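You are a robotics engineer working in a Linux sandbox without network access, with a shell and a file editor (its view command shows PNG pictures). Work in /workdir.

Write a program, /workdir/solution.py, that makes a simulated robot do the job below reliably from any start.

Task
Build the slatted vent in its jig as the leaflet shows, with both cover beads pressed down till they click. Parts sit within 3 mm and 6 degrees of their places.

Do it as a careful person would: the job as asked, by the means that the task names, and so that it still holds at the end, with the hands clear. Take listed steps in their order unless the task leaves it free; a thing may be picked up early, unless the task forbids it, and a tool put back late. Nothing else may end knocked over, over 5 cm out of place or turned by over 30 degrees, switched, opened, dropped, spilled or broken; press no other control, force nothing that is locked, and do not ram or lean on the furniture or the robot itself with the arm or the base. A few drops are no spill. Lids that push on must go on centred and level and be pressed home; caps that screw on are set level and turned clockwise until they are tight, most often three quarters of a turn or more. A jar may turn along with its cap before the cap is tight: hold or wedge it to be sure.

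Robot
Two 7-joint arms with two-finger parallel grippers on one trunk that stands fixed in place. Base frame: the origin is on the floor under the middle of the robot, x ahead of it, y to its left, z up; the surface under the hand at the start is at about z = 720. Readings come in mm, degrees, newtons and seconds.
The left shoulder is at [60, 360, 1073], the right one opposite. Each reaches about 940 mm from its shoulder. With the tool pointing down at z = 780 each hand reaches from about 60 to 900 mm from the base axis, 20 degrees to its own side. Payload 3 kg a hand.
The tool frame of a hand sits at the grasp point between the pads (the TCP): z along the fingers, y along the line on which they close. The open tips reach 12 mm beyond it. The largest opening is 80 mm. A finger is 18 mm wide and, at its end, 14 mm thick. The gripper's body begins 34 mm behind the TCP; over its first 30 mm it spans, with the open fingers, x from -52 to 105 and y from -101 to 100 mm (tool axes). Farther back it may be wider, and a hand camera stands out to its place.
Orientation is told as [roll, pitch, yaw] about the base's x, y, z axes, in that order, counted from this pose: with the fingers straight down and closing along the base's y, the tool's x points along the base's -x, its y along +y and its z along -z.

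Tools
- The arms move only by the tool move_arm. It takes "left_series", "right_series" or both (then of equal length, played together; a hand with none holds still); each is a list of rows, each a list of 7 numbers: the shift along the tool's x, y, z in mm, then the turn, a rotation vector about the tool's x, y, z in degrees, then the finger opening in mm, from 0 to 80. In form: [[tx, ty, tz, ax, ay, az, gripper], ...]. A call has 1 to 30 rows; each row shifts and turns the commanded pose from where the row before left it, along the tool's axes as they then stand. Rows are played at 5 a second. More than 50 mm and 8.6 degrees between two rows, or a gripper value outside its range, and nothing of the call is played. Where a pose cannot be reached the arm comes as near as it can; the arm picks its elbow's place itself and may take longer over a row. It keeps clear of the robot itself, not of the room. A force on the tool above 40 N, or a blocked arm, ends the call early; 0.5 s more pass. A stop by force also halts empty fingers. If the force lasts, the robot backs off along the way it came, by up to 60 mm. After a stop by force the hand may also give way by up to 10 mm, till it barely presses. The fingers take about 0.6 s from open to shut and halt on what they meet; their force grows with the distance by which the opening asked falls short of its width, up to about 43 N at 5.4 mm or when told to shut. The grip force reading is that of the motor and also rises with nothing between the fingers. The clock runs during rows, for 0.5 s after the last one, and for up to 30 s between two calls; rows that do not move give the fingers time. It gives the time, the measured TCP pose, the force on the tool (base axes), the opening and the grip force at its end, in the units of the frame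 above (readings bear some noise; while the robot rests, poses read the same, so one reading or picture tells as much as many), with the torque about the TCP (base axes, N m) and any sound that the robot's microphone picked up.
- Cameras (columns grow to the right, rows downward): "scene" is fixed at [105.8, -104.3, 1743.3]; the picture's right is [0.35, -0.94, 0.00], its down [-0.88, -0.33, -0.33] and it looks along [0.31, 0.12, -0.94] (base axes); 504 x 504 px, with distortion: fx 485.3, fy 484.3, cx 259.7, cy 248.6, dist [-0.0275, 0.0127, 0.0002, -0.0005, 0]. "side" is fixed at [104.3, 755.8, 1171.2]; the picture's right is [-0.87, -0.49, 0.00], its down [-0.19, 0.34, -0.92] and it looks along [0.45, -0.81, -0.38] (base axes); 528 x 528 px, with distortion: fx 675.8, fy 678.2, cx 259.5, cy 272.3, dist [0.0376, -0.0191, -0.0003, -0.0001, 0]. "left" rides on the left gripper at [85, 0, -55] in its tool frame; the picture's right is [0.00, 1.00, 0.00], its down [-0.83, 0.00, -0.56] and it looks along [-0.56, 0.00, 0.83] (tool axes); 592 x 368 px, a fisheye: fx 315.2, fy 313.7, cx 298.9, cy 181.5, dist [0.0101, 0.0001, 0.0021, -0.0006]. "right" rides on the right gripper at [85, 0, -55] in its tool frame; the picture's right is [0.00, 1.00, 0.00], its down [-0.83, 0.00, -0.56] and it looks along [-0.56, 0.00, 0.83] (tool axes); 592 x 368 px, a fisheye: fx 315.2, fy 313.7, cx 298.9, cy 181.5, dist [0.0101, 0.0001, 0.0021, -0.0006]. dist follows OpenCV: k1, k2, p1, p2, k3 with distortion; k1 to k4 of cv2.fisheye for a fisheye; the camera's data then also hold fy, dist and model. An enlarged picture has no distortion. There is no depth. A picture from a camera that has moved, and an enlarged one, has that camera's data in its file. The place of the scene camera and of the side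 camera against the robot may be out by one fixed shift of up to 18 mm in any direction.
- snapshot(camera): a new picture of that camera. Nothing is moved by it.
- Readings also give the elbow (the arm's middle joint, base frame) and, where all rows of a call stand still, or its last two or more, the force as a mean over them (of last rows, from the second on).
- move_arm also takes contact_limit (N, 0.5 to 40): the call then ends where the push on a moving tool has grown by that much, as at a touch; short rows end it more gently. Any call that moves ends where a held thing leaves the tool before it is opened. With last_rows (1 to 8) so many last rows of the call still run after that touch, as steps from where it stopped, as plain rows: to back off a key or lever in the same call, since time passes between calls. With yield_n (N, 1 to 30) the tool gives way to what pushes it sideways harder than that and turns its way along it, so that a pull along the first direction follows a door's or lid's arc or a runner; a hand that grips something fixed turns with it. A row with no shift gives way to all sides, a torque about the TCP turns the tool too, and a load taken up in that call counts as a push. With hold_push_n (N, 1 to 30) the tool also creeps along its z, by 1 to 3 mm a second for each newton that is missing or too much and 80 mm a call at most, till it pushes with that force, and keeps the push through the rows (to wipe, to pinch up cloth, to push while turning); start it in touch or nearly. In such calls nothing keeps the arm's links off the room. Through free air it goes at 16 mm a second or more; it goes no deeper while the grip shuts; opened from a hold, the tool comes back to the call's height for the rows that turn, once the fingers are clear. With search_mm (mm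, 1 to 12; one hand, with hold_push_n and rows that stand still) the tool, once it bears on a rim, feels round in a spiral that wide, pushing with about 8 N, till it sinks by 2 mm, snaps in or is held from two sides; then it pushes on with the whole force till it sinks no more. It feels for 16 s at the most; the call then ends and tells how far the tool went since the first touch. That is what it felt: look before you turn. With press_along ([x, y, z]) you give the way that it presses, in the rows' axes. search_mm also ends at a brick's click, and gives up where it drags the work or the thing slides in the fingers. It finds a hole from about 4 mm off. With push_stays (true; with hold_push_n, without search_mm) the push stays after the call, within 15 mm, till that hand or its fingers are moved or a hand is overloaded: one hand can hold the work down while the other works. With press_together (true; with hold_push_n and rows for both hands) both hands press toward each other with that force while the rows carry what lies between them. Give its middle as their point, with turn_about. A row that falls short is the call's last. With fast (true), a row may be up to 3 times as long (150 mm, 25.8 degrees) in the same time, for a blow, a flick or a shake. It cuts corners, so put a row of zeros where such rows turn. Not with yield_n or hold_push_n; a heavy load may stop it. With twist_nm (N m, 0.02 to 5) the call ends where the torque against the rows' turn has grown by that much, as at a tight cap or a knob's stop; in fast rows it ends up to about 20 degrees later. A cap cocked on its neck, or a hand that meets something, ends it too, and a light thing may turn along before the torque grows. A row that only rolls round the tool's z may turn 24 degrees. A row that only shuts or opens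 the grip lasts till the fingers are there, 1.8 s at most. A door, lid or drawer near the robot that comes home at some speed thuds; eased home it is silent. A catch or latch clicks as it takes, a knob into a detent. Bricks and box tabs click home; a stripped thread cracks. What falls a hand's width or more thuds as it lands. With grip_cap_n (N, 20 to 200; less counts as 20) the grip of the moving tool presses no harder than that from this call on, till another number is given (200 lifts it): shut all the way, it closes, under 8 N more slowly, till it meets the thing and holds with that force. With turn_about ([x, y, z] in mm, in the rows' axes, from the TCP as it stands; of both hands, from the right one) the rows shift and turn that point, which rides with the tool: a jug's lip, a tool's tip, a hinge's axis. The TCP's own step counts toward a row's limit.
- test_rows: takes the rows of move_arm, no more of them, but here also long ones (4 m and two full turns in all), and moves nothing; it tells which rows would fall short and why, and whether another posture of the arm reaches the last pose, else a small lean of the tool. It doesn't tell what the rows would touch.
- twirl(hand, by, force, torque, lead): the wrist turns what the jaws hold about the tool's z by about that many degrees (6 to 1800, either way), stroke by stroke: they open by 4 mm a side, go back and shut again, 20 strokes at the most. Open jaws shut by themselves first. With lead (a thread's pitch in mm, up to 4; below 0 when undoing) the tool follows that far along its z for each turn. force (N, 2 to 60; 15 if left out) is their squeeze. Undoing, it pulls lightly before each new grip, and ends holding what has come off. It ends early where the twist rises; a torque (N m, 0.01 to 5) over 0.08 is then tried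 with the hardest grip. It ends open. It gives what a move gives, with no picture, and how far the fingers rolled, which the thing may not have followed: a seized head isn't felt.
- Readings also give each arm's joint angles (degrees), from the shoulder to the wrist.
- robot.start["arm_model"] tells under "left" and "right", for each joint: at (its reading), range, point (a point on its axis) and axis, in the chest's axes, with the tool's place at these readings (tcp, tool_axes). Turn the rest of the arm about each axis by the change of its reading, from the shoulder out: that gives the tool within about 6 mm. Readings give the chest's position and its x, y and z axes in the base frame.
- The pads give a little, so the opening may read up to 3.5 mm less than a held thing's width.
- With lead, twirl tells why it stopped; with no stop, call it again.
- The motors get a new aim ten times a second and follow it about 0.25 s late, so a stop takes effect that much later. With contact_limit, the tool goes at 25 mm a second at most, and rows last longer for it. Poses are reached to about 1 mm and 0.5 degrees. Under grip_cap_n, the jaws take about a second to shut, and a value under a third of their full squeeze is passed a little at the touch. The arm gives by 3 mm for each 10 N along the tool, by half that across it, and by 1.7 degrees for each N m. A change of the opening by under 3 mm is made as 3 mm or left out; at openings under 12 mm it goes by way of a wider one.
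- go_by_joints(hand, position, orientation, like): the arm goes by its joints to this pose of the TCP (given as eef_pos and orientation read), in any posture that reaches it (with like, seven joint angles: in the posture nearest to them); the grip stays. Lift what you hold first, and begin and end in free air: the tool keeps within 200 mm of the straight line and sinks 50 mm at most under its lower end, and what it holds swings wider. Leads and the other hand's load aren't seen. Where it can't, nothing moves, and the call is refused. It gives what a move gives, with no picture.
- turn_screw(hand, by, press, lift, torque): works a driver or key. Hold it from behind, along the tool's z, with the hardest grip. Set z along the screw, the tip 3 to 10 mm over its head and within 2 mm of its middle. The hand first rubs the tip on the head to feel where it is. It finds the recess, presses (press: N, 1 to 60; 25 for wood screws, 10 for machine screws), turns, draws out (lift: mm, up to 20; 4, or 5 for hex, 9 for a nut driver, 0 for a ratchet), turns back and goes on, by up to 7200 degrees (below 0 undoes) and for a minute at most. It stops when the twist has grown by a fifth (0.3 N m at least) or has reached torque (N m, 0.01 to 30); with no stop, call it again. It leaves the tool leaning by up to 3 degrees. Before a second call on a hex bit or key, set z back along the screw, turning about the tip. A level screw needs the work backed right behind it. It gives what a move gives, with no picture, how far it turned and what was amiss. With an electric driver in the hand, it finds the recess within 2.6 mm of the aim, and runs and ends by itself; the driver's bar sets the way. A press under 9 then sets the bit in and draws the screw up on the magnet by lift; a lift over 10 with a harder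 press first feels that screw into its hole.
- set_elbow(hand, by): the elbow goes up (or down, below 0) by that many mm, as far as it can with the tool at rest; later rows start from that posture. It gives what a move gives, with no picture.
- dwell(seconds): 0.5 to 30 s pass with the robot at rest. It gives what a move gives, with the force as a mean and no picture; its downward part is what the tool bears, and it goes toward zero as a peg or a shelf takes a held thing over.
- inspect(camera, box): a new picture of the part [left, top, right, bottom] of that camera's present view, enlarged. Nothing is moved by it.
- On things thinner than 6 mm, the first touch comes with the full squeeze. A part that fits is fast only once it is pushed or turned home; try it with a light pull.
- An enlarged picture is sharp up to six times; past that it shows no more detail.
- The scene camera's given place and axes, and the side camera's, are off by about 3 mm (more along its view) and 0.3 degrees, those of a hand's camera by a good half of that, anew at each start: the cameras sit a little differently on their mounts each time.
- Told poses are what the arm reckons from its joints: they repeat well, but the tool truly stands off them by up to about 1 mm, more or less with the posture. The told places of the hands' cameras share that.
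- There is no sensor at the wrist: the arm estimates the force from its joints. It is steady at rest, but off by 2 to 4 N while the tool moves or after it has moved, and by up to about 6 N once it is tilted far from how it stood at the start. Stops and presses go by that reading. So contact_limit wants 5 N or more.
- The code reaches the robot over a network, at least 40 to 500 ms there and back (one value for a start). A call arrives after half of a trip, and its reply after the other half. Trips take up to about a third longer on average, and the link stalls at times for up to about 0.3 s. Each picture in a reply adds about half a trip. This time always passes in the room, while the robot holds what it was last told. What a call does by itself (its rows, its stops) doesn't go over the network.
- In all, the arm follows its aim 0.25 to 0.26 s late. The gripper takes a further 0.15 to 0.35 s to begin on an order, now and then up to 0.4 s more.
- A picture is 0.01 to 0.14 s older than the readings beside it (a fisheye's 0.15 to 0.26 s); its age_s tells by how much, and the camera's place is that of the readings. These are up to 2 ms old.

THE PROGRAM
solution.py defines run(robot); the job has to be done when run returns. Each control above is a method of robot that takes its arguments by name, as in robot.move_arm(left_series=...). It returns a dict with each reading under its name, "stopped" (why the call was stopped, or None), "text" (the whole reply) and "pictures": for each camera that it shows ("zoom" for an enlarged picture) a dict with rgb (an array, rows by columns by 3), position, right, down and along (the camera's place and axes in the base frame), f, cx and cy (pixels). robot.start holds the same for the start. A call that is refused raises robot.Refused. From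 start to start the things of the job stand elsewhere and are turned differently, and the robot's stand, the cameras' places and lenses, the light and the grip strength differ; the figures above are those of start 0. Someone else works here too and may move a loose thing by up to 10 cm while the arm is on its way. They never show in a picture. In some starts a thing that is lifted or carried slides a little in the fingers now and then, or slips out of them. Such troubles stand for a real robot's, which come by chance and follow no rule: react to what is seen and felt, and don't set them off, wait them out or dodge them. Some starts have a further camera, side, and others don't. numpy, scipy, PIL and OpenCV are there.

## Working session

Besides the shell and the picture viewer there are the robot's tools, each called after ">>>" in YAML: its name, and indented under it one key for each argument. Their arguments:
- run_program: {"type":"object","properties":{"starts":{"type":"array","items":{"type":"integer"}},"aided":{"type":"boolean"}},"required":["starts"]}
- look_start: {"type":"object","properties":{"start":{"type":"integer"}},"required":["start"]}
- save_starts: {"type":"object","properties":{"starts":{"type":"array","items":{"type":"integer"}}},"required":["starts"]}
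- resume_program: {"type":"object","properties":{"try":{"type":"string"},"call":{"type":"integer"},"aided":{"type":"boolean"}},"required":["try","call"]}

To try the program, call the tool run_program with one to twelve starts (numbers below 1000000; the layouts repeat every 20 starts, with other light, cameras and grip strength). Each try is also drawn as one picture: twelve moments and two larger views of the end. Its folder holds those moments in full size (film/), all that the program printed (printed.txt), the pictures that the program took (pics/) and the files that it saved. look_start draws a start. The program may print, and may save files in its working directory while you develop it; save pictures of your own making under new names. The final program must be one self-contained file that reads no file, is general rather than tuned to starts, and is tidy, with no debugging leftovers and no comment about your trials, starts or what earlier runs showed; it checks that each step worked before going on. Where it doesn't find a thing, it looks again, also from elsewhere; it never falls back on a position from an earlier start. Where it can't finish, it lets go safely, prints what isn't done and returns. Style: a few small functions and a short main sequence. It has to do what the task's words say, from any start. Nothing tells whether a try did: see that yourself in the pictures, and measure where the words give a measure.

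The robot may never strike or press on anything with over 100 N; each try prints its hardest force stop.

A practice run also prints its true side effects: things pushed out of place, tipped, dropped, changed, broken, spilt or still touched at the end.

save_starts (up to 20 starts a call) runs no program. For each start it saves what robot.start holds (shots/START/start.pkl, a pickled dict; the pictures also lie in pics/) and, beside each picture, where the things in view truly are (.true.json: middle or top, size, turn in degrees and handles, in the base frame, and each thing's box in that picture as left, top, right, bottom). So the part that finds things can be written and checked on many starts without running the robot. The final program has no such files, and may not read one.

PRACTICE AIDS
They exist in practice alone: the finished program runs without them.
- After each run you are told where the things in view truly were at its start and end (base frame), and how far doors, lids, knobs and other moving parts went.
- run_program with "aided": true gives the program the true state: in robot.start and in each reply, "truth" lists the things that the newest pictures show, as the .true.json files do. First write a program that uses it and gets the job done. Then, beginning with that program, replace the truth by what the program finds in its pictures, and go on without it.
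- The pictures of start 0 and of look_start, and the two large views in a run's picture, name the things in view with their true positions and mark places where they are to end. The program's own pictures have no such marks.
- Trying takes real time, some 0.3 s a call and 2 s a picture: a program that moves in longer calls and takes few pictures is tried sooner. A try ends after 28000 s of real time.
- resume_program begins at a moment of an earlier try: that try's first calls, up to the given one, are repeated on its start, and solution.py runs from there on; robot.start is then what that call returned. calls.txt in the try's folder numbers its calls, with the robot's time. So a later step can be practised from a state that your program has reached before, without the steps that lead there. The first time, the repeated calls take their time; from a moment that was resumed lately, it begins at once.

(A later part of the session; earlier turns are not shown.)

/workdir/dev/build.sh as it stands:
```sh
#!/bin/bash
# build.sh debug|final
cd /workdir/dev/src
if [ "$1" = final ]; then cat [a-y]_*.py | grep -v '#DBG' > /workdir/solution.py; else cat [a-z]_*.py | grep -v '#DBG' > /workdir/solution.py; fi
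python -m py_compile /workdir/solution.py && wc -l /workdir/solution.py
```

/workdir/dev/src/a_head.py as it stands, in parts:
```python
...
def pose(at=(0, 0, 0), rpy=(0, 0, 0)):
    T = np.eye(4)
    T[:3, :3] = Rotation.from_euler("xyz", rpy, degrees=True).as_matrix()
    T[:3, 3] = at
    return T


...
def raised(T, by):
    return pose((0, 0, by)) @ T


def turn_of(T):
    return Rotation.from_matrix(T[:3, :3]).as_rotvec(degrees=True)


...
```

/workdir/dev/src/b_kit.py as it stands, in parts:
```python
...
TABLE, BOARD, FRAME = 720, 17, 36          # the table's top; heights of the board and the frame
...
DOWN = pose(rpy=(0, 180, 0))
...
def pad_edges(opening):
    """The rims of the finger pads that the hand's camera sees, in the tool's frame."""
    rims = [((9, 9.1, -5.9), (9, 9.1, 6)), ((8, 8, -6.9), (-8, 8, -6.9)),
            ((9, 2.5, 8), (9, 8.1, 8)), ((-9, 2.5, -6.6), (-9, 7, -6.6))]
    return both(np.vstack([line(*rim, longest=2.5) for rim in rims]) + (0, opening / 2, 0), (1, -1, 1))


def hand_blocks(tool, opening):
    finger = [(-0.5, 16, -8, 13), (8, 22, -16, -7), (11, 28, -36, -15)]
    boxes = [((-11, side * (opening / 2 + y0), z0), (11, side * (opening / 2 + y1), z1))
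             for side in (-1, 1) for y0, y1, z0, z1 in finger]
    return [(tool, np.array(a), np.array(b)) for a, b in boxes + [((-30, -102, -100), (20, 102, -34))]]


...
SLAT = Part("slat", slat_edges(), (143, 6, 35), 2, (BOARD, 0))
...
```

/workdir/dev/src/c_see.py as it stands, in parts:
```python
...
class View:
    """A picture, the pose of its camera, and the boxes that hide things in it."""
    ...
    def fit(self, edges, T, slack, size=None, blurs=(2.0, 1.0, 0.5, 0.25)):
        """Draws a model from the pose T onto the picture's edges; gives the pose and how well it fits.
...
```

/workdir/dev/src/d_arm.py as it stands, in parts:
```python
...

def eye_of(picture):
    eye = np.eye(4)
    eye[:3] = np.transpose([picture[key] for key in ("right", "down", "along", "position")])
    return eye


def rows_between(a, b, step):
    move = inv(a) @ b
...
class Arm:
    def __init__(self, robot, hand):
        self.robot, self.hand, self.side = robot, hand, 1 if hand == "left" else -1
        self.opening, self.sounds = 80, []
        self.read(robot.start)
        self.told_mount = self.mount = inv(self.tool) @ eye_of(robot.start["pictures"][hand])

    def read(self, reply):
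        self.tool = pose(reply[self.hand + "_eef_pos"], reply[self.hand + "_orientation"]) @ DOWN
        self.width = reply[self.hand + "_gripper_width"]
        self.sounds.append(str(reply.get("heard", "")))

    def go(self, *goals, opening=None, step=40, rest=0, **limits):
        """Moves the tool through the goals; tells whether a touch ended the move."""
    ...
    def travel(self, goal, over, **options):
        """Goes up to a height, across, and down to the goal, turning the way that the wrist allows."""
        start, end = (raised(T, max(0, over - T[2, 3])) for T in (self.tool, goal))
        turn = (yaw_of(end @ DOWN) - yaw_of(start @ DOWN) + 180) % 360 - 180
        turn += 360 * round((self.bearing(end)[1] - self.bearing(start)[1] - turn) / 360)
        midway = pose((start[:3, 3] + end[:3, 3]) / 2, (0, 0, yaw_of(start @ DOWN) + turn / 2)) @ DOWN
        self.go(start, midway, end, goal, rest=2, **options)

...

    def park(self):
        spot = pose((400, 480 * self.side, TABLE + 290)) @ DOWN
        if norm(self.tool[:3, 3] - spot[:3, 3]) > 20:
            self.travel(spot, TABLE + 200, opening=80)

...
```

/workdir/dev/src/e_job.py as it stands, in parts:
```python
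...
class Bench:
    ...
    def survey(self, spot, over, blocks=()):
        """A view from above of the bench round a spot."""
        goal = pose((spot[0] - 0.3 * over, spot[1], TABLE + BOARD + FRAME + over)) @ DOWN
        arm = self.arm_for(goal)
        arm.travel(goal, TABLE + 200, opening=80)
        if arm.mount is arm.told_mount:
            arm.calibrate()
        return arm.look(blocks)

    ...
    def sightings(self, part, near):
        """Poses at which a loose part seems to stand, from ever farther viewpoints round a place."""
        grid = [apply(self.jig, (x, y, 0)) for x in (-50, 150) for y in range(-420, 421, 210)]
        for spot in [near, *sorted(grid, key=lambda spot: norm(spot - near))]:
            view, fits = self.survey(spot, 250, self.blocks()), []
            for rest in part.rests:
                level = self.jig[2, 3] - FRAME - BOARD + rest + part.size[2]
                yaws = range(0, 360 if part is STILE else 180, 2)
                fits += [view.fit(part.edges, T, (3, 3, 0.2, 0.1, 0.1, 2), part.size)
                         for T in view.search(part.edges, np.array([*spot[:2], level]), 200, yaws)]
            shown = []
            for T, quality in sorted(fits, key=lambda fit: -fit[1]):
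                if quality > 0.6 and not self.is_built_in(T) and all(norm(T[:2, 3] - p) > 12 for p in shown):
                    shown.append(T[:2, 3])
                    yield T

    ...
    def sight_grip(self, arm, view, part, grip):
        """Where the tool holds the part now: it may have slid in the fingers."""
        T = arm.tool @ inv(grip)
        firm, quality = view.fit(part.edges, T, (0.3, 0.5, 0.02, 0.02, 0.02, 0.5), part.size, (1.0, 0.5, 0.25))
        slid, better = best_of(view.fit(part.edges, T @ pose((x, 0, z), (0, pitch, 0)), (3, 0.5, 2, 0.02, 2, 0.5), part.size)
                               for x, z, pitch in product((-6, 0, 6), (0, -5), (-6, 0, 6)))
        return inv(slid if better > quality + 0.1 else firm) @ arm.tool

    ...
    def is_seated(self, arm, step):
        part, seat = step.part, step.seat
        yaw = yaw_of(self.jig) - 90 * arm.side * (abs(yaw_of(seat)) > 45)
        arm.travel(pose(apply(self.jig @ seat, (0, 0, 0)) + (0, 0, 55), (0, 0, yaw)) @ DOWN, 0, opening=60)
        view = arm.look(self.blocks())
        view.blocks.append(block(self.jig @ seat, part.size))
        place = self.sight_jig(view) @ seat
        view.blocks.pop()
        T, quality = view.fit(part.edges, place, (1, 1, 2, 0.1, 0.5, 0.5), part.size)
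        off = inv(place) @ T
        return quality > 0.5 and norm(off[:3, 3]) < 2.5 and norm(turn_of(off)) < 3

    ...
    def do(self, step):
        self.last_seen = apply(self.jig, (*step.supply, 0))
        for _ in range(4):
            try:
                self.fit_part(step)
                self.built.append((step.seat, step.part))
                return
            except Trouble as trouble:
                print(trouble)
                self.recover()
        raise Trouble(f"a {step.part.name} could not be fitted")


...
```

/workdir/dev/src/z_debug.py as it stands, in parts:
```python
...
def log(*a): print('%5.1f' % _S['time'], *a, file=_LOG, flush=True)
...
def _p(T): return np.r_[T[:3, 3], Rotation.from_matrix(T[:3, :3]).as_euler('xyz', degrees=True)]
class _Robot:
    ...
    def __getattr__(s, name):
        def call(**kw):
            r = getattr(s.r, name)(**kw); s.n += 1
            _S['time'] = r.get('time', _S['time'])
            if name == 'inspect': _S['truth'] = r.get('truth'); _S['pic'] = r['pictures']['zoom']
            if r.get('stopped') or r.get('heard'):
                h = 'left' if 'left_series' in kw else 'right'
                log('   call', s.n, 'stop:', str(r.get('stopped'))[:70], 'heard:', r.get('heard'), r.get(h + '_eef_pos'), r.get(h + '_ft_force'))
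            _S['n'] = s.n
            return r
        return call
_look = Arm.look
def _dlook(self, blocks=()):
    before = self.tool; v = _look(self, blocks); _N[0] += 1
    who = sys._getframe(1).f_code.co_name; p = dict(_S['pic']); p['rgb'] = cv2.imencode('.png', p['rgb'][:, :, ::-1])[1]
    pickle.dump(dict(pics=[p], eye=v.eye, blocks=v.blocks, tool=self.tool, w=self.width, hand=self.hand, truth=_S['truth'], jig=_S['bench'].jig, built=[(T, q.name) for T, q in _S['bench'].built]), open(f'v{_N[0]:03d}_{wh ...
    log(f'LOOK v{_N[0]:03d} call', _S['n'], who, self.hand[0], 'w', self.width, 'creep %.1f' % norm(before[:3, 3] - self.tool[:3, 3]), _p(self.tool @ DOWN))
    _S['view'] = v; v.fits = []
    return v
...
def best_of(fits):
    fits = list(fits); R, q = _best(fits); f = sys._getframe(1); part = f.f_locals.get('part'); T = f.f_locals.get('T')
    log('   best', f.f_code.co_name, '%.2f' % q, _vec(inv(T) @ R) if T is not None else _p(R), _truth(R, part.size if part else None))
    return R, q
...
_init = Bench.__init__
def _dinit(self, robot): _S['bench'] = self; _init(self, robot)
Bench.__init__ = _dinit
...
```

```bash
cd /workdir/dev/src && python - <<'E'
s=open('d_arm.py').read()
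s=s.replace('''def eye_of(picture):
    eye = np.eye(4)
    eye[:3] = np.transpose([picture[key] for key in ("right", "down", "along", "position")])
    return eye


''','')
s=s.replace('''        self.opening, self.sounds = 80, []
        self.read(robot.start)
        self.told_mount = self.mount = inv(self.tool) @ eye_of(robot.start["pictures"][hand])
''','''        self.opening, self.sounds, self.calibrated = 80, [], False
        self.read(robot.start)
        eye, picture = np.eye(4), robot.start["pictures"][hand]
        eye[:3] = np.transpose([picture[key] for key in ("right", "down", "along", "position")])
        self.mount = inv(self.tool) @ eye
''')
a=s.index("    def park(self):")
s=s[:a]+'''    def fly(self, at):
        """Takes the empty hand to a place high over the bench, and unwinds the arm on the way."""
        self.go(raised(self.tool, max(0, TABLE + 200 - self.tool[2, 3])), opening=80)
        try:
            self.read(self.robot.go_by_joints(hand=self.hand, position=[float(value) for value in at],
                                              orientation=[0, 0, 0], like=[0, 0, 0, 130, 0, 50, 0]))
            self.go(rest=2)
        except self.robot.Refused:
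            self.travel(pose(at) @ DOWN, at[2])

    def park(self):
        spot = (420, 480 * self.side, TABLE + 290)
        if norm(self.tool[:3, 3] - spot) > 20:
            self.fly(spot)

    def look(self, blocks=()):
        picture = self.robot.inspect(camera=self.hand, box=[112, 0, 480, 368])["pictures"]["zoom"]
        return View(picture, self.tool @ self.mount, [*hand_blocks(self.tool, self.width), *blocks])

    def calibrate(self):
        """Learns how the camera sits on the hand from where it sees the finger pads."""
        view = self.look()
        view.blocks = []
        seen, quality = best_of(view.fit(pad_edges(self.width), self.tool @ pose((x, 0, z)), (3, 3, 3, 0.17, 0.17, 0.17))
                                for x, z in product((-2.5, 0, 2.5), repeat=2))
        if quality > 0.7:
            self.mount, self.calibrated = inv(seen) @ view.eye, True


'''
open('d_arm.py','w').write(s)
s=open('e_job.py').read()
s=s.replace('''        arm.travel(goal, TABLE + 200, opening=80)
        if arm.mount is arm.told_mount:''','''        arm.fly(goal[:3, 3])
        if not arm.calibrated:''')
s=s.replace("slid if better > quality + 0.1 else firm","slid if better > quality + (0.18 if part is SLAT else 0.06) else firm")
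s=s.replace("T, quality = view.fit(part.edges, place, (1, 1, 2, 0.1, 0.5, 0.5), part.size)","T, quality = view.fit(part.edges, place, (1, 0.03 if part is SLAT else 1, 2, 0.02, 0.1, 0.5), part.size)")
s=s.replace("return quality > 0.5 and norm(off[:3, 3]) < 2.5 and norm(turn_of(off)) < 3","return quality > 0.4 and norm(off[:3, 3]) < 4 and norm(turn_of(off)) < 3")
s=s.replace('''        for _ in range(4):
            try:''','''        for _ in range(3):
            try:''')
s=s.replace("for spot in [near, *sorted(grid, key=lambda spot: norm(spot - near))]:","for spot in [near, *sorted(grid, key=lambda spot: norm(spot - near))][:3]:")
open('e_job.py','w').write(s)
s=open('z_debug.py').read()
s=s.replace("'creep %.1f' % norm(before[:3, 3] - self.tool[:3, 3]), _p(self.tool @ DOWN))","_p(self.tool @ DOWN).round(1), np.round(_S['r'][self.hand + '_joint angles']).astype(int))")
s=s.replace("            _S['n'] = s.n\n","            _S['n'] = s.n\n            if 'time' in r: _S['r'] = r\n            for k in r:\n                if 'out of reach' in k: log('   REACH', k[:10], r[k])\n")
s=s.replace("            r = getattr(s.r, name)(**kw); s.n += 1\n","            try: r = getattr(s.r, name)(**kw); s.n += 1\n            except s.r.Refused as e: log('   REFUSED', name, str(e)[:150]); raise\n")
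s=s.replace("_S['bench'] = self; _init(self, robot)","_S['bench'] = self; _S['r'] = robot.start; _init(self, robot)")
open('z_debug.py','w').write(s)
E
../build.sh debug
```

```text
653 /workdir/solution.py
```

>>> run_program:
  starts: [7,8,9,10,11,12,14,15]
  aided: true

```text
start 7: the program crashed; ended at 417 s after 313 calls; force stops 3, the hardest at 62 N; side effects: none; picture: runs/012_start7/film.png
truly, at the start (base frame, mm): far vent stile middle [660.0, 40.0, 759.0], turned -90.0 degrees; dovetailed rail middle [477.0, -150.0, 755.0], turned -90.0 degrees; dovetailed rail middle [643.0, -150.0, 755.0], turned -90.0 degrees; vent slat middle [445.0, 275.0, 754.0], turned 0.0 degrees; vent slat middle [487.0, 275.0, 754.0], turned 0.0 degrees; vent slat middle [529.0, 275.0, 754.0], turned 0.0 degrees; vent slat middle [571.0, 275.0, 754.0], turned 0.0 degrees; vent slat middle [613.0, 275.0, 754.0], turned 0.0 degrees; vent slat middle [655.0, 275.0, 754.0], turned 0.0 degrees; walnut cover bead middle [540.0, -218.0, 753.0], turned 0.0 degrees; walnut cover bead middle [540.0, -265.0, 753.0], turned 0.0 degrees; vent kit board middle [560.0, 40.0, 734.0], turned -90.0 degrees; vent leaflet middle [869.0, 39.0, 853.0], turned -98.0 degrees; near vent stile middle [425.0, 40.0, 759.0], turned -90.0 degrees; buffing cloth middle [898.0, -364.0, 739.0], its own corners [[878.0, -212.0, 729.0], [887.0, -374.0, 721.0], [945.0, -473.0, 721.0], [824.0, -336.0, 721.0]], 27% lying open; folded orange t-shirt middle [570.0, 611.0, 749.0], turned -89.0 degrees
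truly, at the end (base frame, mm): far vent stile middle [575.0, 40.0, 759.0], turned -90.0 degrees; dovetailed rail middle [499.0, -67.0, 755.0], turned -90.0 degrees; dovetailed rail middle [500.0, 148.0, 755.0], turned -90.0 degrees; vent slat middle [500.0, 55.0, 756.0], turned 90.0 degrees; vent slat middle [499.0, 85.0, 756.0], turned 90.0 degrees; vent slat middle [499.0, -35.0, 756.0], turned 90.0 degrees; vent slat middle [499.0, 115.0, 756.0], turned 90.0 degrees; vent slat middle [500.0, -5.0, 756.0], turned 90.0 degrees; vent slat middle [500.0, 25.0, 756.0], turned 90.0 degrees; walnut cover bead middle [540.0, -218.0, 753.0], turned 0.0 degrees; walnut cover bead middle [575.0, 40.0, 778.0], turned 90.0 degrees; vent kit board middle [560.0, 40.0, 734.0], turned -90.0 degrees; near vent stile middle [424.0, 40.0, 759.0], turned -90.0 degrees; vent leaflet middle [869.0, 39.0, 853.0], turned -98.0 degrees
left arm stopped: stopped in row 3 (left hand): the force on the tool passed its limit at 62 N (the readings are from after the stop) (hand on the other arm); the commanded pose is now the measured one
left arm stopped: stopped in row 2 (left hand): the force on the tool passed its limit at 47 N (the readings are from after the stop) (hand on the other arm); the commanded pose is now the measured one
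left arm stopped: stopped in row 2 (left hand): the force on the tool passed its limit at 46 N (the readings are from after the stop) (hand on the other arm); the commanded pose is now the measured one
Not done: a cover bead could not be fitted
Traceback (most recent call last):
  File "solution.py", line 651, in run
    try: _run(_Robot(robot))
         ~~~~^^^^^^^^^^^^^^^
  File "solution.py", line 573, in run
    arm.park()
    ~~~~~~~~^^
  File "solution.py", line 332, in park
    self.fly(spot)
    ~~~~~~~~^^^^^^
  File "solution.py", line 321, in fly
    self.go(raised(self.tool, max(0, TABLE + 200 - self.tool[2, 3])), opening=80)
    ~~~~~~~^^^^^^^^^^^^^^^^^^^^^^^^^^^^^^^^^^^^^^^^^^^^^^^^^^^^^^^^^^^^^^^^^^^^^^
  File "solution.py", line 637, in _dgo
    r = _go(self, *goals, **k)
  File "solution.py", line 283, in go
    raise Trouble(f"{self.hand} arm stopped: {reply['stopped']}")
<run_path>.Trouble: left arm stopped: stopped in row 1 (right hand): the arm was blocked (forearm on the other arm); the commanded pose is now the measured one

start 8: the program ran to its end; ended at 576 s after 388 calls; force stops 0; side effects: none; picture: runs/012_start8/film.png
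truly, at the start (base frame, mm): far vent stile middle [710.0, 90.0, 759.0], turned -90.0 degrees; dovetailed rail middle [532.0, -290.0, 738.0], turned 64.0 degrees; dovetailed rail middle [511.0, -94.0, 755.0], turned 107.0 degrees; vent slat middle [495.0, 325.0, 754.0], turned 0.0 degrees; vent slat middle [537.0, 325.0, 754.0], turned 0.0 degrees; vent slat middle [579.0, 325.0, 754.0], turned 0.0 degrees; vent slat middle [621.0, 325.0, 754.0], turned 0.0 degrees; vent slat middle [663.0, 325.0, 754.0], turned 0.0 degrees; vent slat middle [705.0, 325.0, 754.0], turned 0.0 degrees; walnut cover bead middle [590.0, -168.0, 753.0], turned 0.0 degrees; walnut cover bead middle [590.0, -215.0, 753.0], turned 0.0 degrees; near vent stile middle [475.0, 90.0, 759.0], turned -90.0 degrees; vent kit board middle [610.0, 90.0, 734.0], turned -90.0 degrees; vent leaflet middle [913.0, 80.0, 853.0], turned -89.0 degrees; buffing cloth middle [948.0, -314.0, 739.0], its own corners [[928.0, -162.0, 729.0], [937.0, -324.0, 721.0], [996.0, -422.0, 721.0], [874.0, -286.0, 721.0]], 27% lying open
truly, at the end (base frame, mm): far vent stile middle [626.0, 90.0, 759.0], turned -90.0 degrees; dovetailed rail middle [549.0, 199.0, 755.0], turned 90.0 degrees; dovetailed rail middle [549.0, -17.0, 755.0], turned 90.0 degrees; vent slat middle [550.0, 135.0, 756.0], turned 90.0 degrees; vent slat middle [550.0, 105.0, 756.0], turned 90.0 degrees; vent slat middle [550.0, 165.0, 756.0], turned 90.0 degrees; vent slat middle [549.0, 75.0, 756.0], turned 90.0 degrees; vent slat middle [549.0, 15.0, 756.0], turned 90.0 degrees; vent slat middle [550.0, 45.0, 756.0], turned 90.0 degrees; walnut cover bead middle [475.0, 91.0, 778.0], turned 90.0 degrees; walnut cover bead middle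 [626.0, 90.0, 778.0], turned 90.0 degrees; folded orange t-shirt middle [620.0, 661.0, 749.0], turned -89.0 degrees; folded orange t-shirt middle [626.0, 653.0, 729.0], turned -91.0 degrees
the far stile does not go in
the jig is not where it was
no cover bead is to be seen
no cover bead is to be seen
Not done: a cover bead could not be fitted
calls 388 pics 78 sim 576 real 564

start 9: the program ran to its end; ended at 557 s after 337 calls; force stops 0; side effects: none; picture: runs/012_start9/film.png
truly, at the start (base frame, mm): far vent stile middle [660.0, 90.0, 759.0], turned -90.0 degrees; dovetailed rail middle [550.0, -305.0, 738.0], turned -38.0 degrees; dovetailed rail middle [587.0, -119.0, 755.0], turned -91.0 degrees; vent slat middle [445.0, 325.0, 754.0], turned 0.0 degrees; vent slat middle [487.0, 325.0, 754.0], turned 0.0 degrees; vent slat middle [529.0, 325.0, 754.0], turned 0.0 degrees; vent slat middle [571.0, 325.0, 754.0], turned 0.0 degrees; vent slat middle [613.0, 325.0, 754.0], turned 0.0 degrees; vent slat middle [655.0, 325.0, 754.0], turned 0.0 degrees; walnut cover bead middle [540.0, -168.0, 753.0], turned 0.0 degrees; walnut cover bead middle [540.0, -215.0, 753.0], turned 0.0 degrees; near vent stile middle [425.0, 90.0, 759.0], turned -90.0 degrees; vent kit board middle [560.0, 90.0, 734.0], turned -90.0 degrees
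truly, at the end (base frame, mm): far vent stile middle [575.0, 89.0, 759.0], turned -90.0 degrees; dovetailed rail middle [500.0, 198.0, 755.0], turned -90.0 degrees; dovetailed rail middle [499.0, -18.0, 755.0], turned -90.0 degrees; vent slat middle [500.0, 105.0, 756.0], turned 90.0 degrees; vent slat middle [500.0, 15.0, 756.0], turned 90.0 degrees; vent slat middle [500.0, 135.0, 756.0], turned 90.0 degrees; vent slat middle [499.0, 75.0, 756.0], turned 90.0 degrees; vent slat middle [499.0, 165.0, 756.0], turned 90.0 degrees; vent slat middle [499.0, 45.0, 756.0], turned 90.0 degrees; walnut cover bead middle [425.0, 90.0, 778.0], turned 90.0 degrees; walnut cover bead middle [575.0, 89.0, 778.0], turned 90.0 degrees; folded orange t-shirt middle [570.0, 661.0, 749.0], turned -89.0 degrees; folded orange t-shirt middle [576.0, 653.0, 729.0], turned -91.0 degrees
the jig is not where it was
no cover bead is to be seen
no cover bead is to be seen
Not done: a cover bead could not be fitted
calls 337 pics 67 sim 557 real 499

start 10: the program ran to its end; ended at 728 s after 539 calls; force stops 0; side effects: none; picture: runs/012_start10/film.png
truly, at the start (base frame, mm): far vent stile middle [710.0, 90.0, 759.0], turned -90.0 degrees; dovetailed rail middle [527.0, -100.0, 755.0], turned -90.0 degrees; dovetailed rail middle [663.0, -279.0, 738.0], turned -95.0 degrees; vent slat middle [495.0, 325.0, 754.0], turned 0.0 degrees; vent slat middle [537.0, 325.0, 754.0], turned 0.0 degrees; vent slat middle [579.0, 325.0, 754.0], turned 0.0 degrees; vent slat middle [621.0, 325.0, 754.0], turned 0.0 degrees; vent slat middle [663.0, 325.0, 754.0], turned 0.0 degrees; vent slat middle [705.0, 325.0, 754.0], turned 0.0 degrees; walnut cover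 bead middle [590.0, -168.0, 753.0], turned 0.0 degrees; walnut cover bead middle [590.0, -215.0, 753.0], turned 0.0 degrees; near vent stile middle [475.0, 90.0, 759.0], turned -90.0 degrees; vent kit board middle [610.0, 90.0, 734.0], turned -90.0 degrees
truly, at the end (base frame, mm): far vent stile middle [626.0, 90.0, 759.0], turned -90.0 degrees; dovetailed rail middle [550.0, -18.0, 755.0], turned -90.0 degrees; dovetailed rail middle [550.0, 198.0, 755.0], turned -90.0 degrees; vent slat middle [549.0, 105.0, 756.0], turned 90.0 degrees; vent slat middle [550.0, 135.0, 756.0], turned 90.0 degrees; vent slat middle [550.0, 165.0, 756.0], turned 90.0 degrees; vent slat middle [550.0, 75.0, 756.0], turned 90.0 degrees; vent slat middle [549.0, 45.0, 756.0], turned 90.0 degrees; vent slat middle [549.0, 15.0, 756.0], turned 90.0 degrees; walnut cover bead middle [475.0, 90.0, 778.0], turned 90.0 degrees; walnut cover bead middle [626.0, 90.0, 778.0], turned 90.0 degrees; folded orange t-shirt middle [620.0, 661.0, 749.0], turned -89.0 degrees; folded orange t-shirt middle [626.0, 653.0, 729.0], turned -91.0 degrees
the far stile does not go in
the far stile does not go in
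right arm stopped: stopped in row 4 (right hand): the held thing left the tool; the commanded pose is now the measured one
the cover bead is not in the fingers
the jig is not where it was
no cover bead is to be seen
no cover bead is to be seen
Not done: a cover bead could not be fitted
calls 539 pics 105 sim 728 real 723

start 11: the program ran to its end; ended at 491 s after 336 calls; force stops 0; side effects: none; picture: runs/012_start11/film.png
truly, at the start (base frame, mm): far vent stile middle [660.0, 140.0, 759.0], turned -90.0 degrees; dovetailed rail middle [478.0, -27.0, 755.0], turned 98.0 degrees; dovetailed rail middle [483.0, -224.0, 738.0], turned -105.0 degrees; vent slat middle [445.0, 375.0, 754.0], turned 0.0 degrees; vent slat middle [487.0, 375.0, 754.0], turned 0.0 degrees; vent slat middle [529.0, 375.0, 754.0], turned 0.0 degrees; vent slat middle [571.0, 375.0, 754.0], turned 0.0 degrees; vent slat middle [613.0, 375.0, 754.0], turned 0.0 degrees; vent slat middle [655.0, 375.0, 754.0], turned 0.0 degrees; walnut cover bead middle [540.0, -118.0, 753.0], turned 0.0 degrees; walnut cover bead middle [540.0, -165.0, 753.0], turned 0.0 degrees; near vent stile middle [425.0, 140.0, 759.0], turned -90.0 degrees; vent kit board middle [560.0, 140.0, 734.0], turned -90.0 degrees
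truly, at the end (base frame, mm): far vent stile middle [575.0, 140.0, 759.0], turned -90.0 degrees; dovetailed rail middle [500.0, 32.0, 755.0], turned -90.0 degrees; dovetailed rail middle [500.0, 248.0, 755.0], turned -90.0 degrees; vent slat middle [499.0, 155.0, 756.0], turned 90.0 degrees; vent slat middle [500.0, 185.0, 756.0], turned 90.0 degrees; vent slat middle [501.0, 215.0, 756.0], turned 90.0 degrees; vent slat middle [499.0, 65.0, 756.0], turned 90.0 degrees; vent slat middle [500.0, 125.0, 756.0], turned 90.0 degrees; vent slat middle [500.0, 95.0, 756.0], turned 90.0 degrees; walnut cover bead middle [425.0, 140.0, 778.0], turned 90.0 degrees; walnut cover bead middle [575.0, 140.0, 778.0], turned 90.0 degrees; folded orange t-shirt middle [570.0, 711.0, 749.0], turned -89.0 degrees; folded orange t-shirt middle [576.0, 703.0, 729.0], turned -91.0 degrees; near vent stile middle [425.0, 140.0, 759.0], turned -90.0 degrees
the jig is not where it was
no cover bead is to be seen
no cover bead is to be seen
Not done: a cover bead could not be fitted
calls 336 pics 66 sim 491 real 460

start 12: the program ran to its end; ended at 80 s after 54 calls; force stops 0; side effects: none; picture: runs/012_start12/film.png
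truly, at the start (base frame, mm): far vent stile middle [560.0, -10.0, 759.0], turned -90.0 degrees; dovetailed rail middle [377.0, -200.0, 755.0], turned -90.0 degrees; dovetailed rail middle [561.0, -199.0, 755.0], turned 81.0 degrees; vent slat middle [345.0, 225.0, 754.0], turned 0.0 degrees; vent slat middle [387.0, 225.0, 754.0], turned 0.0 degrees; vent slat middle [429.0, 225.0, 754.0], turned 0.0 degrees; vent slat middle [471.0, 225.0, 754.0], turned 0.0 degrees; vent slat middle [513.0, 225.0, 754.0], turned 0.0 degrees; vent slat middle [555.0, 225.0, 754.0], turned 0.0 degrees; walnut cover bead middle [440.0, -268.0, 753.0], turned 0.0 degrees; walnut cover bead middle [440.0, -315.0, 753.0], turned 0.0 degrees; vent leaflet middle [775.0, 73.0, 853.0], turned -91.0 degrees; vent kit board middle [460.0, -10.0, 734.0], turned -90.0 degrees; near vent stile middle [325.0, -10.0, 759.0], turned -90.0 degrees
truly, at the end (base frame, mm): far vent stile middle [560.0, -10.0, 759.0], turned -90.0 degrees; dovetailed rail middle [377.0, -200.0, 755.0], turned -90.0 degrees; dovetailed rail middle [561.0, -199.0, 755.0], turned 81.0 degrees; vent slat middle [345.0, 225.0, 754.0], turned 0.0 degrees; vent slat middle [387.0, 225.0, 754.0], turned 0.0 degrees; vent slat middle [429.0, 225.0, 754.0], turned 0.0 degrees; vent slat middle [471.0, 225.0, 754.0], turned 0.0 degrees; vent slat middle [513.0, 225.0, 754.0], turned 0.0 degrees; vent slat middle [555.0, 225.0, 754.0], turned 0.0 degrees; walnut cover bead middle [440.0, -268.0, 753.0], turned 0.0 degrees; walnut cover bead middle [440.0, -315.0, 753.0], turned 0.0 degrees; folded orange t-shirt middle [470.0, 561.0, 749.0], turned -89.0 degrees; folded orange t-shirt middle [476.0, 553.0, 729.0],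 turned -91.0 degrees; orange t-shirt middle [775.0, 569.0, 763.0], its own corners (two of the hem, then the upper outer ends) [[684.0, 545.0, 723.0], [780.0, 580.0, 722.0], [687.0, 459.0, 729.0], [707.0, 626.0, 721.0]], the middle of its top edge [878.0, 537.0, 722.0], 12% lying open
the fingers do not get down beside the far stile
the fingers do not get down beside the far stile
the fingers do not get down beside the far stile
Not done: a far stile could not be fitted
calls 54 pics 12 sim 80 real 72

start 14: the program ran to its end; ended at 602 s after 381 calls; force stops 0; side effects: none; picture: runs/012_start14/film.png
truly, at the start (base frame, mm): far vent stile middle [560.0, 90.0, 759.0], turned -90.0 degrees; dovetailed rail middle [347.0, -73.0, 755.0], turned 96.0 degrees; dovetailed rail middle [543.0, -100.0, 755.0], turned -90.0 degrees; vent slat middle [345.0, 325.0, 754.0], turned 0.0 degrees; vent slat middle [387.0, 325.0, 754.0], turned 0.0 degrees; vent slat middle [429.0, 325.0, 754.0], turned 0.0 degrees; vent slat middle [471.0, 325.0, 754.0], turned 0.0 degrees; vent slat middle [513.0, 325.0, 754.0], turned 0.0 degrees; vent slat middle [555.0, 325.0, 754.0], turned 0.0 degrees; walnut cover bead middle [440.0, -168.0, 753.0], turned 0.0 degrees; walnut cover bead middle [440.0, -215.0, 753.0], turned 0.0 degrees; vent kit board middle [460.0, 90.0, 734.0], turned -90.0 degrees; vent leaflet middle [774.0, 88.0, 853.0], turned -89.0 degrees; near vent stile middle [325.0, 90.0, 759.0], turned -90.0 degrees; folded orange t-shirt middle [470.0, 661.0, 749.0], turned -89.0 degrees
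truly, at the end (base frame, mm): far vent stile middle [475.0, 89.0, 759.0], turned -90.0 degrees; dovetailed rail middle [399.0, -18.0, 755.0], turned 90.0 degrees; dovetailed rail middle [400.0, 198.0, 755.0], turned -90.0 degrees; vent slat middle [400.0, 104.0, 756.0], turned 90.0 degrees; vent slat middle [400.0, 134.0, 756.0], turned 90.0 degrees; vent slat middle [399.0, 44.0, 756.0], turned 90.0 degrees; vent slat middle [399.0, 164.0, 756.0], turned 90.0 degrees; vent slat middle [399.0, 14.0, 756.0], turned 90.0 degrees; vent slat middle [399.0, 74.0, 756.0], turned 90.0 degrees; walnut cover bead middle [324.0, 90.0, 778.0], turned 90.0 degrees; walnut cover bead middle [475.0, 89.0, 778.0], turned 90.0 degrees; folded orange t-shirt middle [470.0, 661.0, 749.0], turned -89.0 degrees; folded orange t-shirt middle [476.0, 653.0, 729.0], turned -91.0 degrees
the slat is not in the fingers
the jig is not where it was
no cover bead is to be seen
no cover bead is to be seen
Not done: a cover bead could not be fitted
calls 381 pics 79 sim 602 real 561

start 15: the program ran to its end; ended at 350 s after 280 calls; force stops 0; side effects: none; picture: runs/012_start15/film.png
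truly, at the start (base frame, mm): far vent stile middle [760.0, 40.0, 759.0], turned -90.0 degrees; dovetailed rail middle [648.0, -304.0, 738.0], turned 90.0 degrees; dovetailed rail middle [743.0, -150.0, 755.0], turned -90.0 degrees; vent slat middle [545.0, 275.0, 754.0], turned 0.0 degrees; vent slat middle [587.0, 275.0, 754.0], turned 0.0 degrees; vent slat middle [629.0, 275.0, 754.0], turned 0.0 degrees; vent slat middle [671.0, 275.0, 754.0], turned 0.0 degrees; vent slat middle [713.0, 275.0, 754.0], turned 0.0 degrees; vent slat middle [755.0, 275.0, 754.0], turned 0.0 degrees; walnut cover bead middle [640.0, -218.0, 753.0], turned 0.0 degrees; walnut cover bead middle [640.0, -265.0, 753.0], turned 0.0 degrees; near vent stile middle [525.0, 40.0, 759.0], turned -90.0 degrees; vent kit board middle [660.0, 40.0, 734.0], turned -90.0 degrees
truly, at the end (base frame, mm): far vent stile middle [675.0, 40.0, 759.0], turned -90.0 degrees; dovetailed rail middle [599.0, 149.0, 755.0], turned 90.0 degrees; dovetailed rail middle [600.0, -67.0, 755.0], turned -90.0 degrees; vent slat middle [545.0, 275.0, 754.0], turned 0.0 degrees; vent slat middle [615.0, 99.0, 776.0], turned 5.0 degrees; vent slat middle [600.0, -47.0, 771.0], turned 90.0 degrees; vent slat middle [611.0, -29.0, 768.0], turned 106.0 degrees; vent slat middle [599.0, 25.0, 756.0], turned 90.0 degrees; vent slat middle [600.0, -4.0, 757.0], turned 90.0 degrees; walnut cover bead middle [640.0, -218.0, 753.0], turned 0.0 degrees; walnut cover bead middle [640.0, -265.0, 753.0], turned 0.0 degrees; folded orange t-shirt middle [670.0, 611.0, 749.0], turned -89.0 degrees; folded orange t-shirt middle [676.0, 603.0, 729.0], turned -91.0 degrees
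the slat does not sit in its place
left arm stopped: stopped in row 6 (left hand): the held thing left the tool; the commanded pose is now the measured one
the slat does not go in
Not done: left arm stopped: stopped in row 13 (left hand): the held thing left the tool; the commanded pose is now the measured one
calls 280 pics 56 sim 350 real 417
```

```bash
cd /workdir/runs; echo S12; cut -c1-180 012_start12/log.txt | sed -n 4,16p; echo S8; cut -c1-160 012_start8/log.txt | awk '$1>20 && $1<135' | grep -v "best sight_grip\|LOOK.*insert" | head -60
```

```text
S12
  8.8    best find_jig 0.88 [399.17 -10.22 773.89  -0.1    0.16  -0.14] 
 19.7 LOOK v003 call 15 calibrate r w 80.1 [357.1 -10.7 912.7  -0.2   0.    0.1] [ 40   0   9 145   0  35  50]
 19.7    best calibrate 0.45 [ 354.53  -12.44  907.84 -179.64   -0.01 -179.76] 
 19.7 LOOK v004 call 16 survey r w 80.1 [357.1 -10.7 912.7  -0.2   0.    0.1] [ 40   0   9 145   0  35  50]
 19.7    fit find_jig 0.82 shift [ 1.44 -4.82 -2.9  -0.11  0.11 -0.15] 
 28.7 LOOK v005 call 23 survey l w 80.1 [ 505.9   24.  1023.4    0.1    0.    -0. ] [ 27   5  10 120  -1  55  38]
 28.7    SIGHT far stile [160.12   5.34   0.53  -0.01   0.09  90.2 ] q [0.81] [0.81 0.52 0.51 0.51 0.49 0.48 0.47 0.46 0.44 0.42] | stile est-true [ 0.7 -0.5 -1.5] tilt 0
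 40.8 LOOK v006 call 28 look_closely r w 26.9 [561.   -9.6 833.4  -0.2  -0.   89.9] [ 16  32  20 113 -18  37 -43]
 40.8    best look_closely 0.84 [ 1.15 -3.46 -0.05 -0.    0.05 -0.26] | stile est-true [ 4.2  0.6 -1.5] tilt 0
 43.9    call 31 stop: stopped in row 2 (right hand): the force on the tool changed by as muc heard: None [563.9, -9.3, 785.3] [-0.9, -0.5, 2.1]
 43.9    guarded pick left [ -0.07   0.3  -21.83  -0.     0.1    0.25] True
 43.9 PRINT the fingers do not get down beside the far stile
 49.0 LOOK v007 call 35 calibrate r w 80.1 [ 488.9   -9.6 1023.     0.    -0.1    0. ] [ 32   4   7 121  -1  55  40]
S8
 26.3 LOOK v005 call 18 look_closely l w 27.0 [710.8  90.  835.8   0.    0.3 -89.9] [ 14  45  11  88 -11  48 -61]
 26.3    best look_closely 0.90 [-0.61  0.16  0.06  0.    0.05 -0.07] | stile est-true [ 0.1 -0.6  0.6] tilt 0
 32.0    guarded pick left [ 0.46  0.23  0.87 -0.1   0.2   0.05] False
 33.7 LOOK v006 call 25 pick l w 20.0 [710.   89.4 765.1  -0.2  -0.3 -90. ] [ 14  52  10  86 -12  42 -61]
 33.7    fit pick 0.76 shift [0.2  0.02 0.12 0.   0.01 0.03] | stile est-true [ 0.1 -0.4  0.7] tilt 0
 37.8    fit sight_grip 0.74 shift [ 0.04  0.01  0.    0.    0.01 -0.02] | stile est-true [-0.1 -1.3  0.1] tilt 0
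 37.8    fit sight_jig 0.72 shift [-0.62  1.13  0.41 -0.01 -0.02 -0.06] 
 42.3    call 31 stop: stopped in row 7 (left hand): the force on the tool changed by as much heard: None [624.9, 90.4, 770.9] [1.2, 0.2, -1.2]
 42.3    guarded insert left [-0.35 -0.01 -6.53 -0.28  0.3   0.  ] True
 43.8    fit sight_grip 0.39 shift [-0.54  0.01  0.01  0.   -0.   -0.34] | stile est-true [ 0.4 -1.8  0.4] tilt 2
 47.4    call 35 stop: stopped in row 7 (left hand): the force on the tool changed by as much heard: None [624.5, 89.3, 770.8] [0.7, 0.1, -0.8]
 47.4    guarded insert left [-1.85  0.29 -6.46 -0.28  0.11  0.02] True
 48.9    fit sight_grip 0.36 shift [-0.44  0.04  0.01 -0.   -0.   -0.55] | stile est-true [ 0.4 -2.3  0.2] tilt 2
 52.4    call 39 stop: stopped in row 6 (left hand): the force on the tool changed by as much heard: None [625.5, 90.7, 770.9] [0.5, -1.2, -1.3]
 52.4    guarded insert left [-0.75 -0.1  -6.69  0.12  0.36  0.01] True
 53.8    fit sight_grip 0.38 shift [-0.25  0.05  0.   -0.   -0.01 -0.54] | stile est-true [-0.2 -1.5  0.6] tilt 2
 57.3    call 43 stop: stopped in row 7 (left hand): the force on the tool changed by as much heard: None [624.8, 91.4, 770.6] [-1.2, 0.1, 1.4]
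 57.3    guarded insert left [-0.95 -0.1  -6.44 -0.08  0.39  0.03] True
 58.7    fit sight_grip 0.39 shift [-0.01  0.08  0.01 -0.   -0.   -0.64] | stile est-true [ 0.5 -1.   0.3] tilt 2
 63.3    call 48 stop: stopped in row 7 (left hand): the force on the tool changed by as much heard: None [624.8, 89.5, 770.3] [-0.2, 1.0, -0.2]
 63.3    guarded insert left [-1.55 -0.09 -6.01 -0.08  0.37  0.03] True
 64.8    fit sight_grip 0.38 shift [-0.28  0.01  0.    0.   -0.   -0.73] | stile est-true [ 0.1 -2.5  0.2] tilt 2
 68.4    call 52 stop: stopped in row 6 (left hand): the force on the tool changed by as much heard: None [623.5, 89.5, 771.4] [-0.3, -0.7, 0.1]
 68.4    guarded insert left [-2.56 -0.02 -7.08  0.14  0.6   0.13] True
 69.7    fit sight_grip 0.31 shift [-0.46 -0.04  0.01  0.   -0.   -0.03] | stile est-true [ 0.3 -2.2  0.6] tilt 1
 73.1    call 56 stop: stopped in row 4 (left hand): the force on the tool changed by as much heard: None [626.5, 89.8, 776.5] [-0.3, -0.4, -0.9]
 73.1    guarded insert left [ -3.38   0.18 -12.24  -0.22  -0.04   0.3 ] True
 74.3    fit sight_grip 0.73 shift [-0.08  0.02  0.    0.    0.02  0.05] | stile est-true [-0.5 -1.1  0.8] tilt 1
 81.6    call 64 stop: stopped in row 7 (left hand): the force on the tool changed by as much heard: None [624.2, 91.5, 770.7] [0.0, -1.5, -1.8]
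 81.6    guarded insert left [-1.95 -0.73 -6.62 -0.02  0.34 -0.14] True
 83.0    fit sight_grip 0.31 shift [-0.15 -0.69  0.   -0.   -0.   -0.08] | stile est-true [ 0.2 -1.8  0.5] tilt 2
 90.2    call 72 stop: stopped in row 7 (left hand): the force on the tool changed by as much heard: None [625.4, 89.1, 770.6] [-3.8, 1.8, 5.9]
 90.2    guarded insert left [-1.94  0.5  -6.49  0.31  0.61  0.03] True
 91.6 PRINT the far stile does not go in
 96.1    guarded recover left [ 1.  -0.1  0.1 -0.1 -0.2 -0.1] False
104.2 LOOK v016 call 81 survey l w 80.0 [ 635.    89.4 1023.1   -0.2   -0.1   -0.2] [ 22  17   3 103  -1  60  26]
104.2    SIGHT far stile [160.29   1.05   0.02  -0.01   0.04  90.05] q [0.94] [0.94 0.56 0.55 0.53 0.51 0.48 0.48 0.46 0.46 0.43] | stile est-true [ 0.8 -1.   0
112.0 LOOK v017 call 83 look_closely l w 26.8 [711.   92.2 834.7  -0.2   0.4 -89.9] [ 12  45  12  88 -12  48 -61]
112.0    best look_closely 0.90 [ 0.07  0.74  0.04  0.    0.04 -0.04] | stile est-true [ 0.1 -0.9  0.6] tilt 0
115.9    guarded pick left [ 0.5   0.5   0.77  0.2  -0.   -0.06] False
117.5 LOOK v018 call 88 pick l w 20.0 [710.6  91.6 765.1  -0.2  -0.  -89.9] [ 13  52  11  86 -13  43 -60]
117.5    fit pick 0.83 shift [-0.29 -0.55  0.    0.    0.    0.05] | stile est-true [ 0.6 -0.2  0.6] tilt 0
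121.5    fit sight_grip 0.81 shift [-0.03  0.01 -0.    0.    0.   -0.02] | stile est-true [ 0.4 -1.1  0.5] tilt 0
121.5    fit sight_jig 0.81 shift [-0.23 -0.36 -0.2   0.   -0.03 -0.13] 
125.1    guarded insert left [ 0.27  0.11 -1.32 -0.07 -0.01  0.22] False
130.9 LOOK v020 call 97 is_seated l w 60.0 [625.4  90.6 828.6   0.1  -0.1 -90. ] [ 12  34  14 110 -13  38 -56]
130.9    fit sight_jig 0.72 shift [-0.45  0.01 -0.23 -0.02 -0.02 -0.13] 
130.9    fit is_seated 0.86 shift [ 0.09 -0.03 -0.09  0.    0.15 -0.2 ] | stile est-true [ 0.1 -0.2  0.2] tilt 0
```

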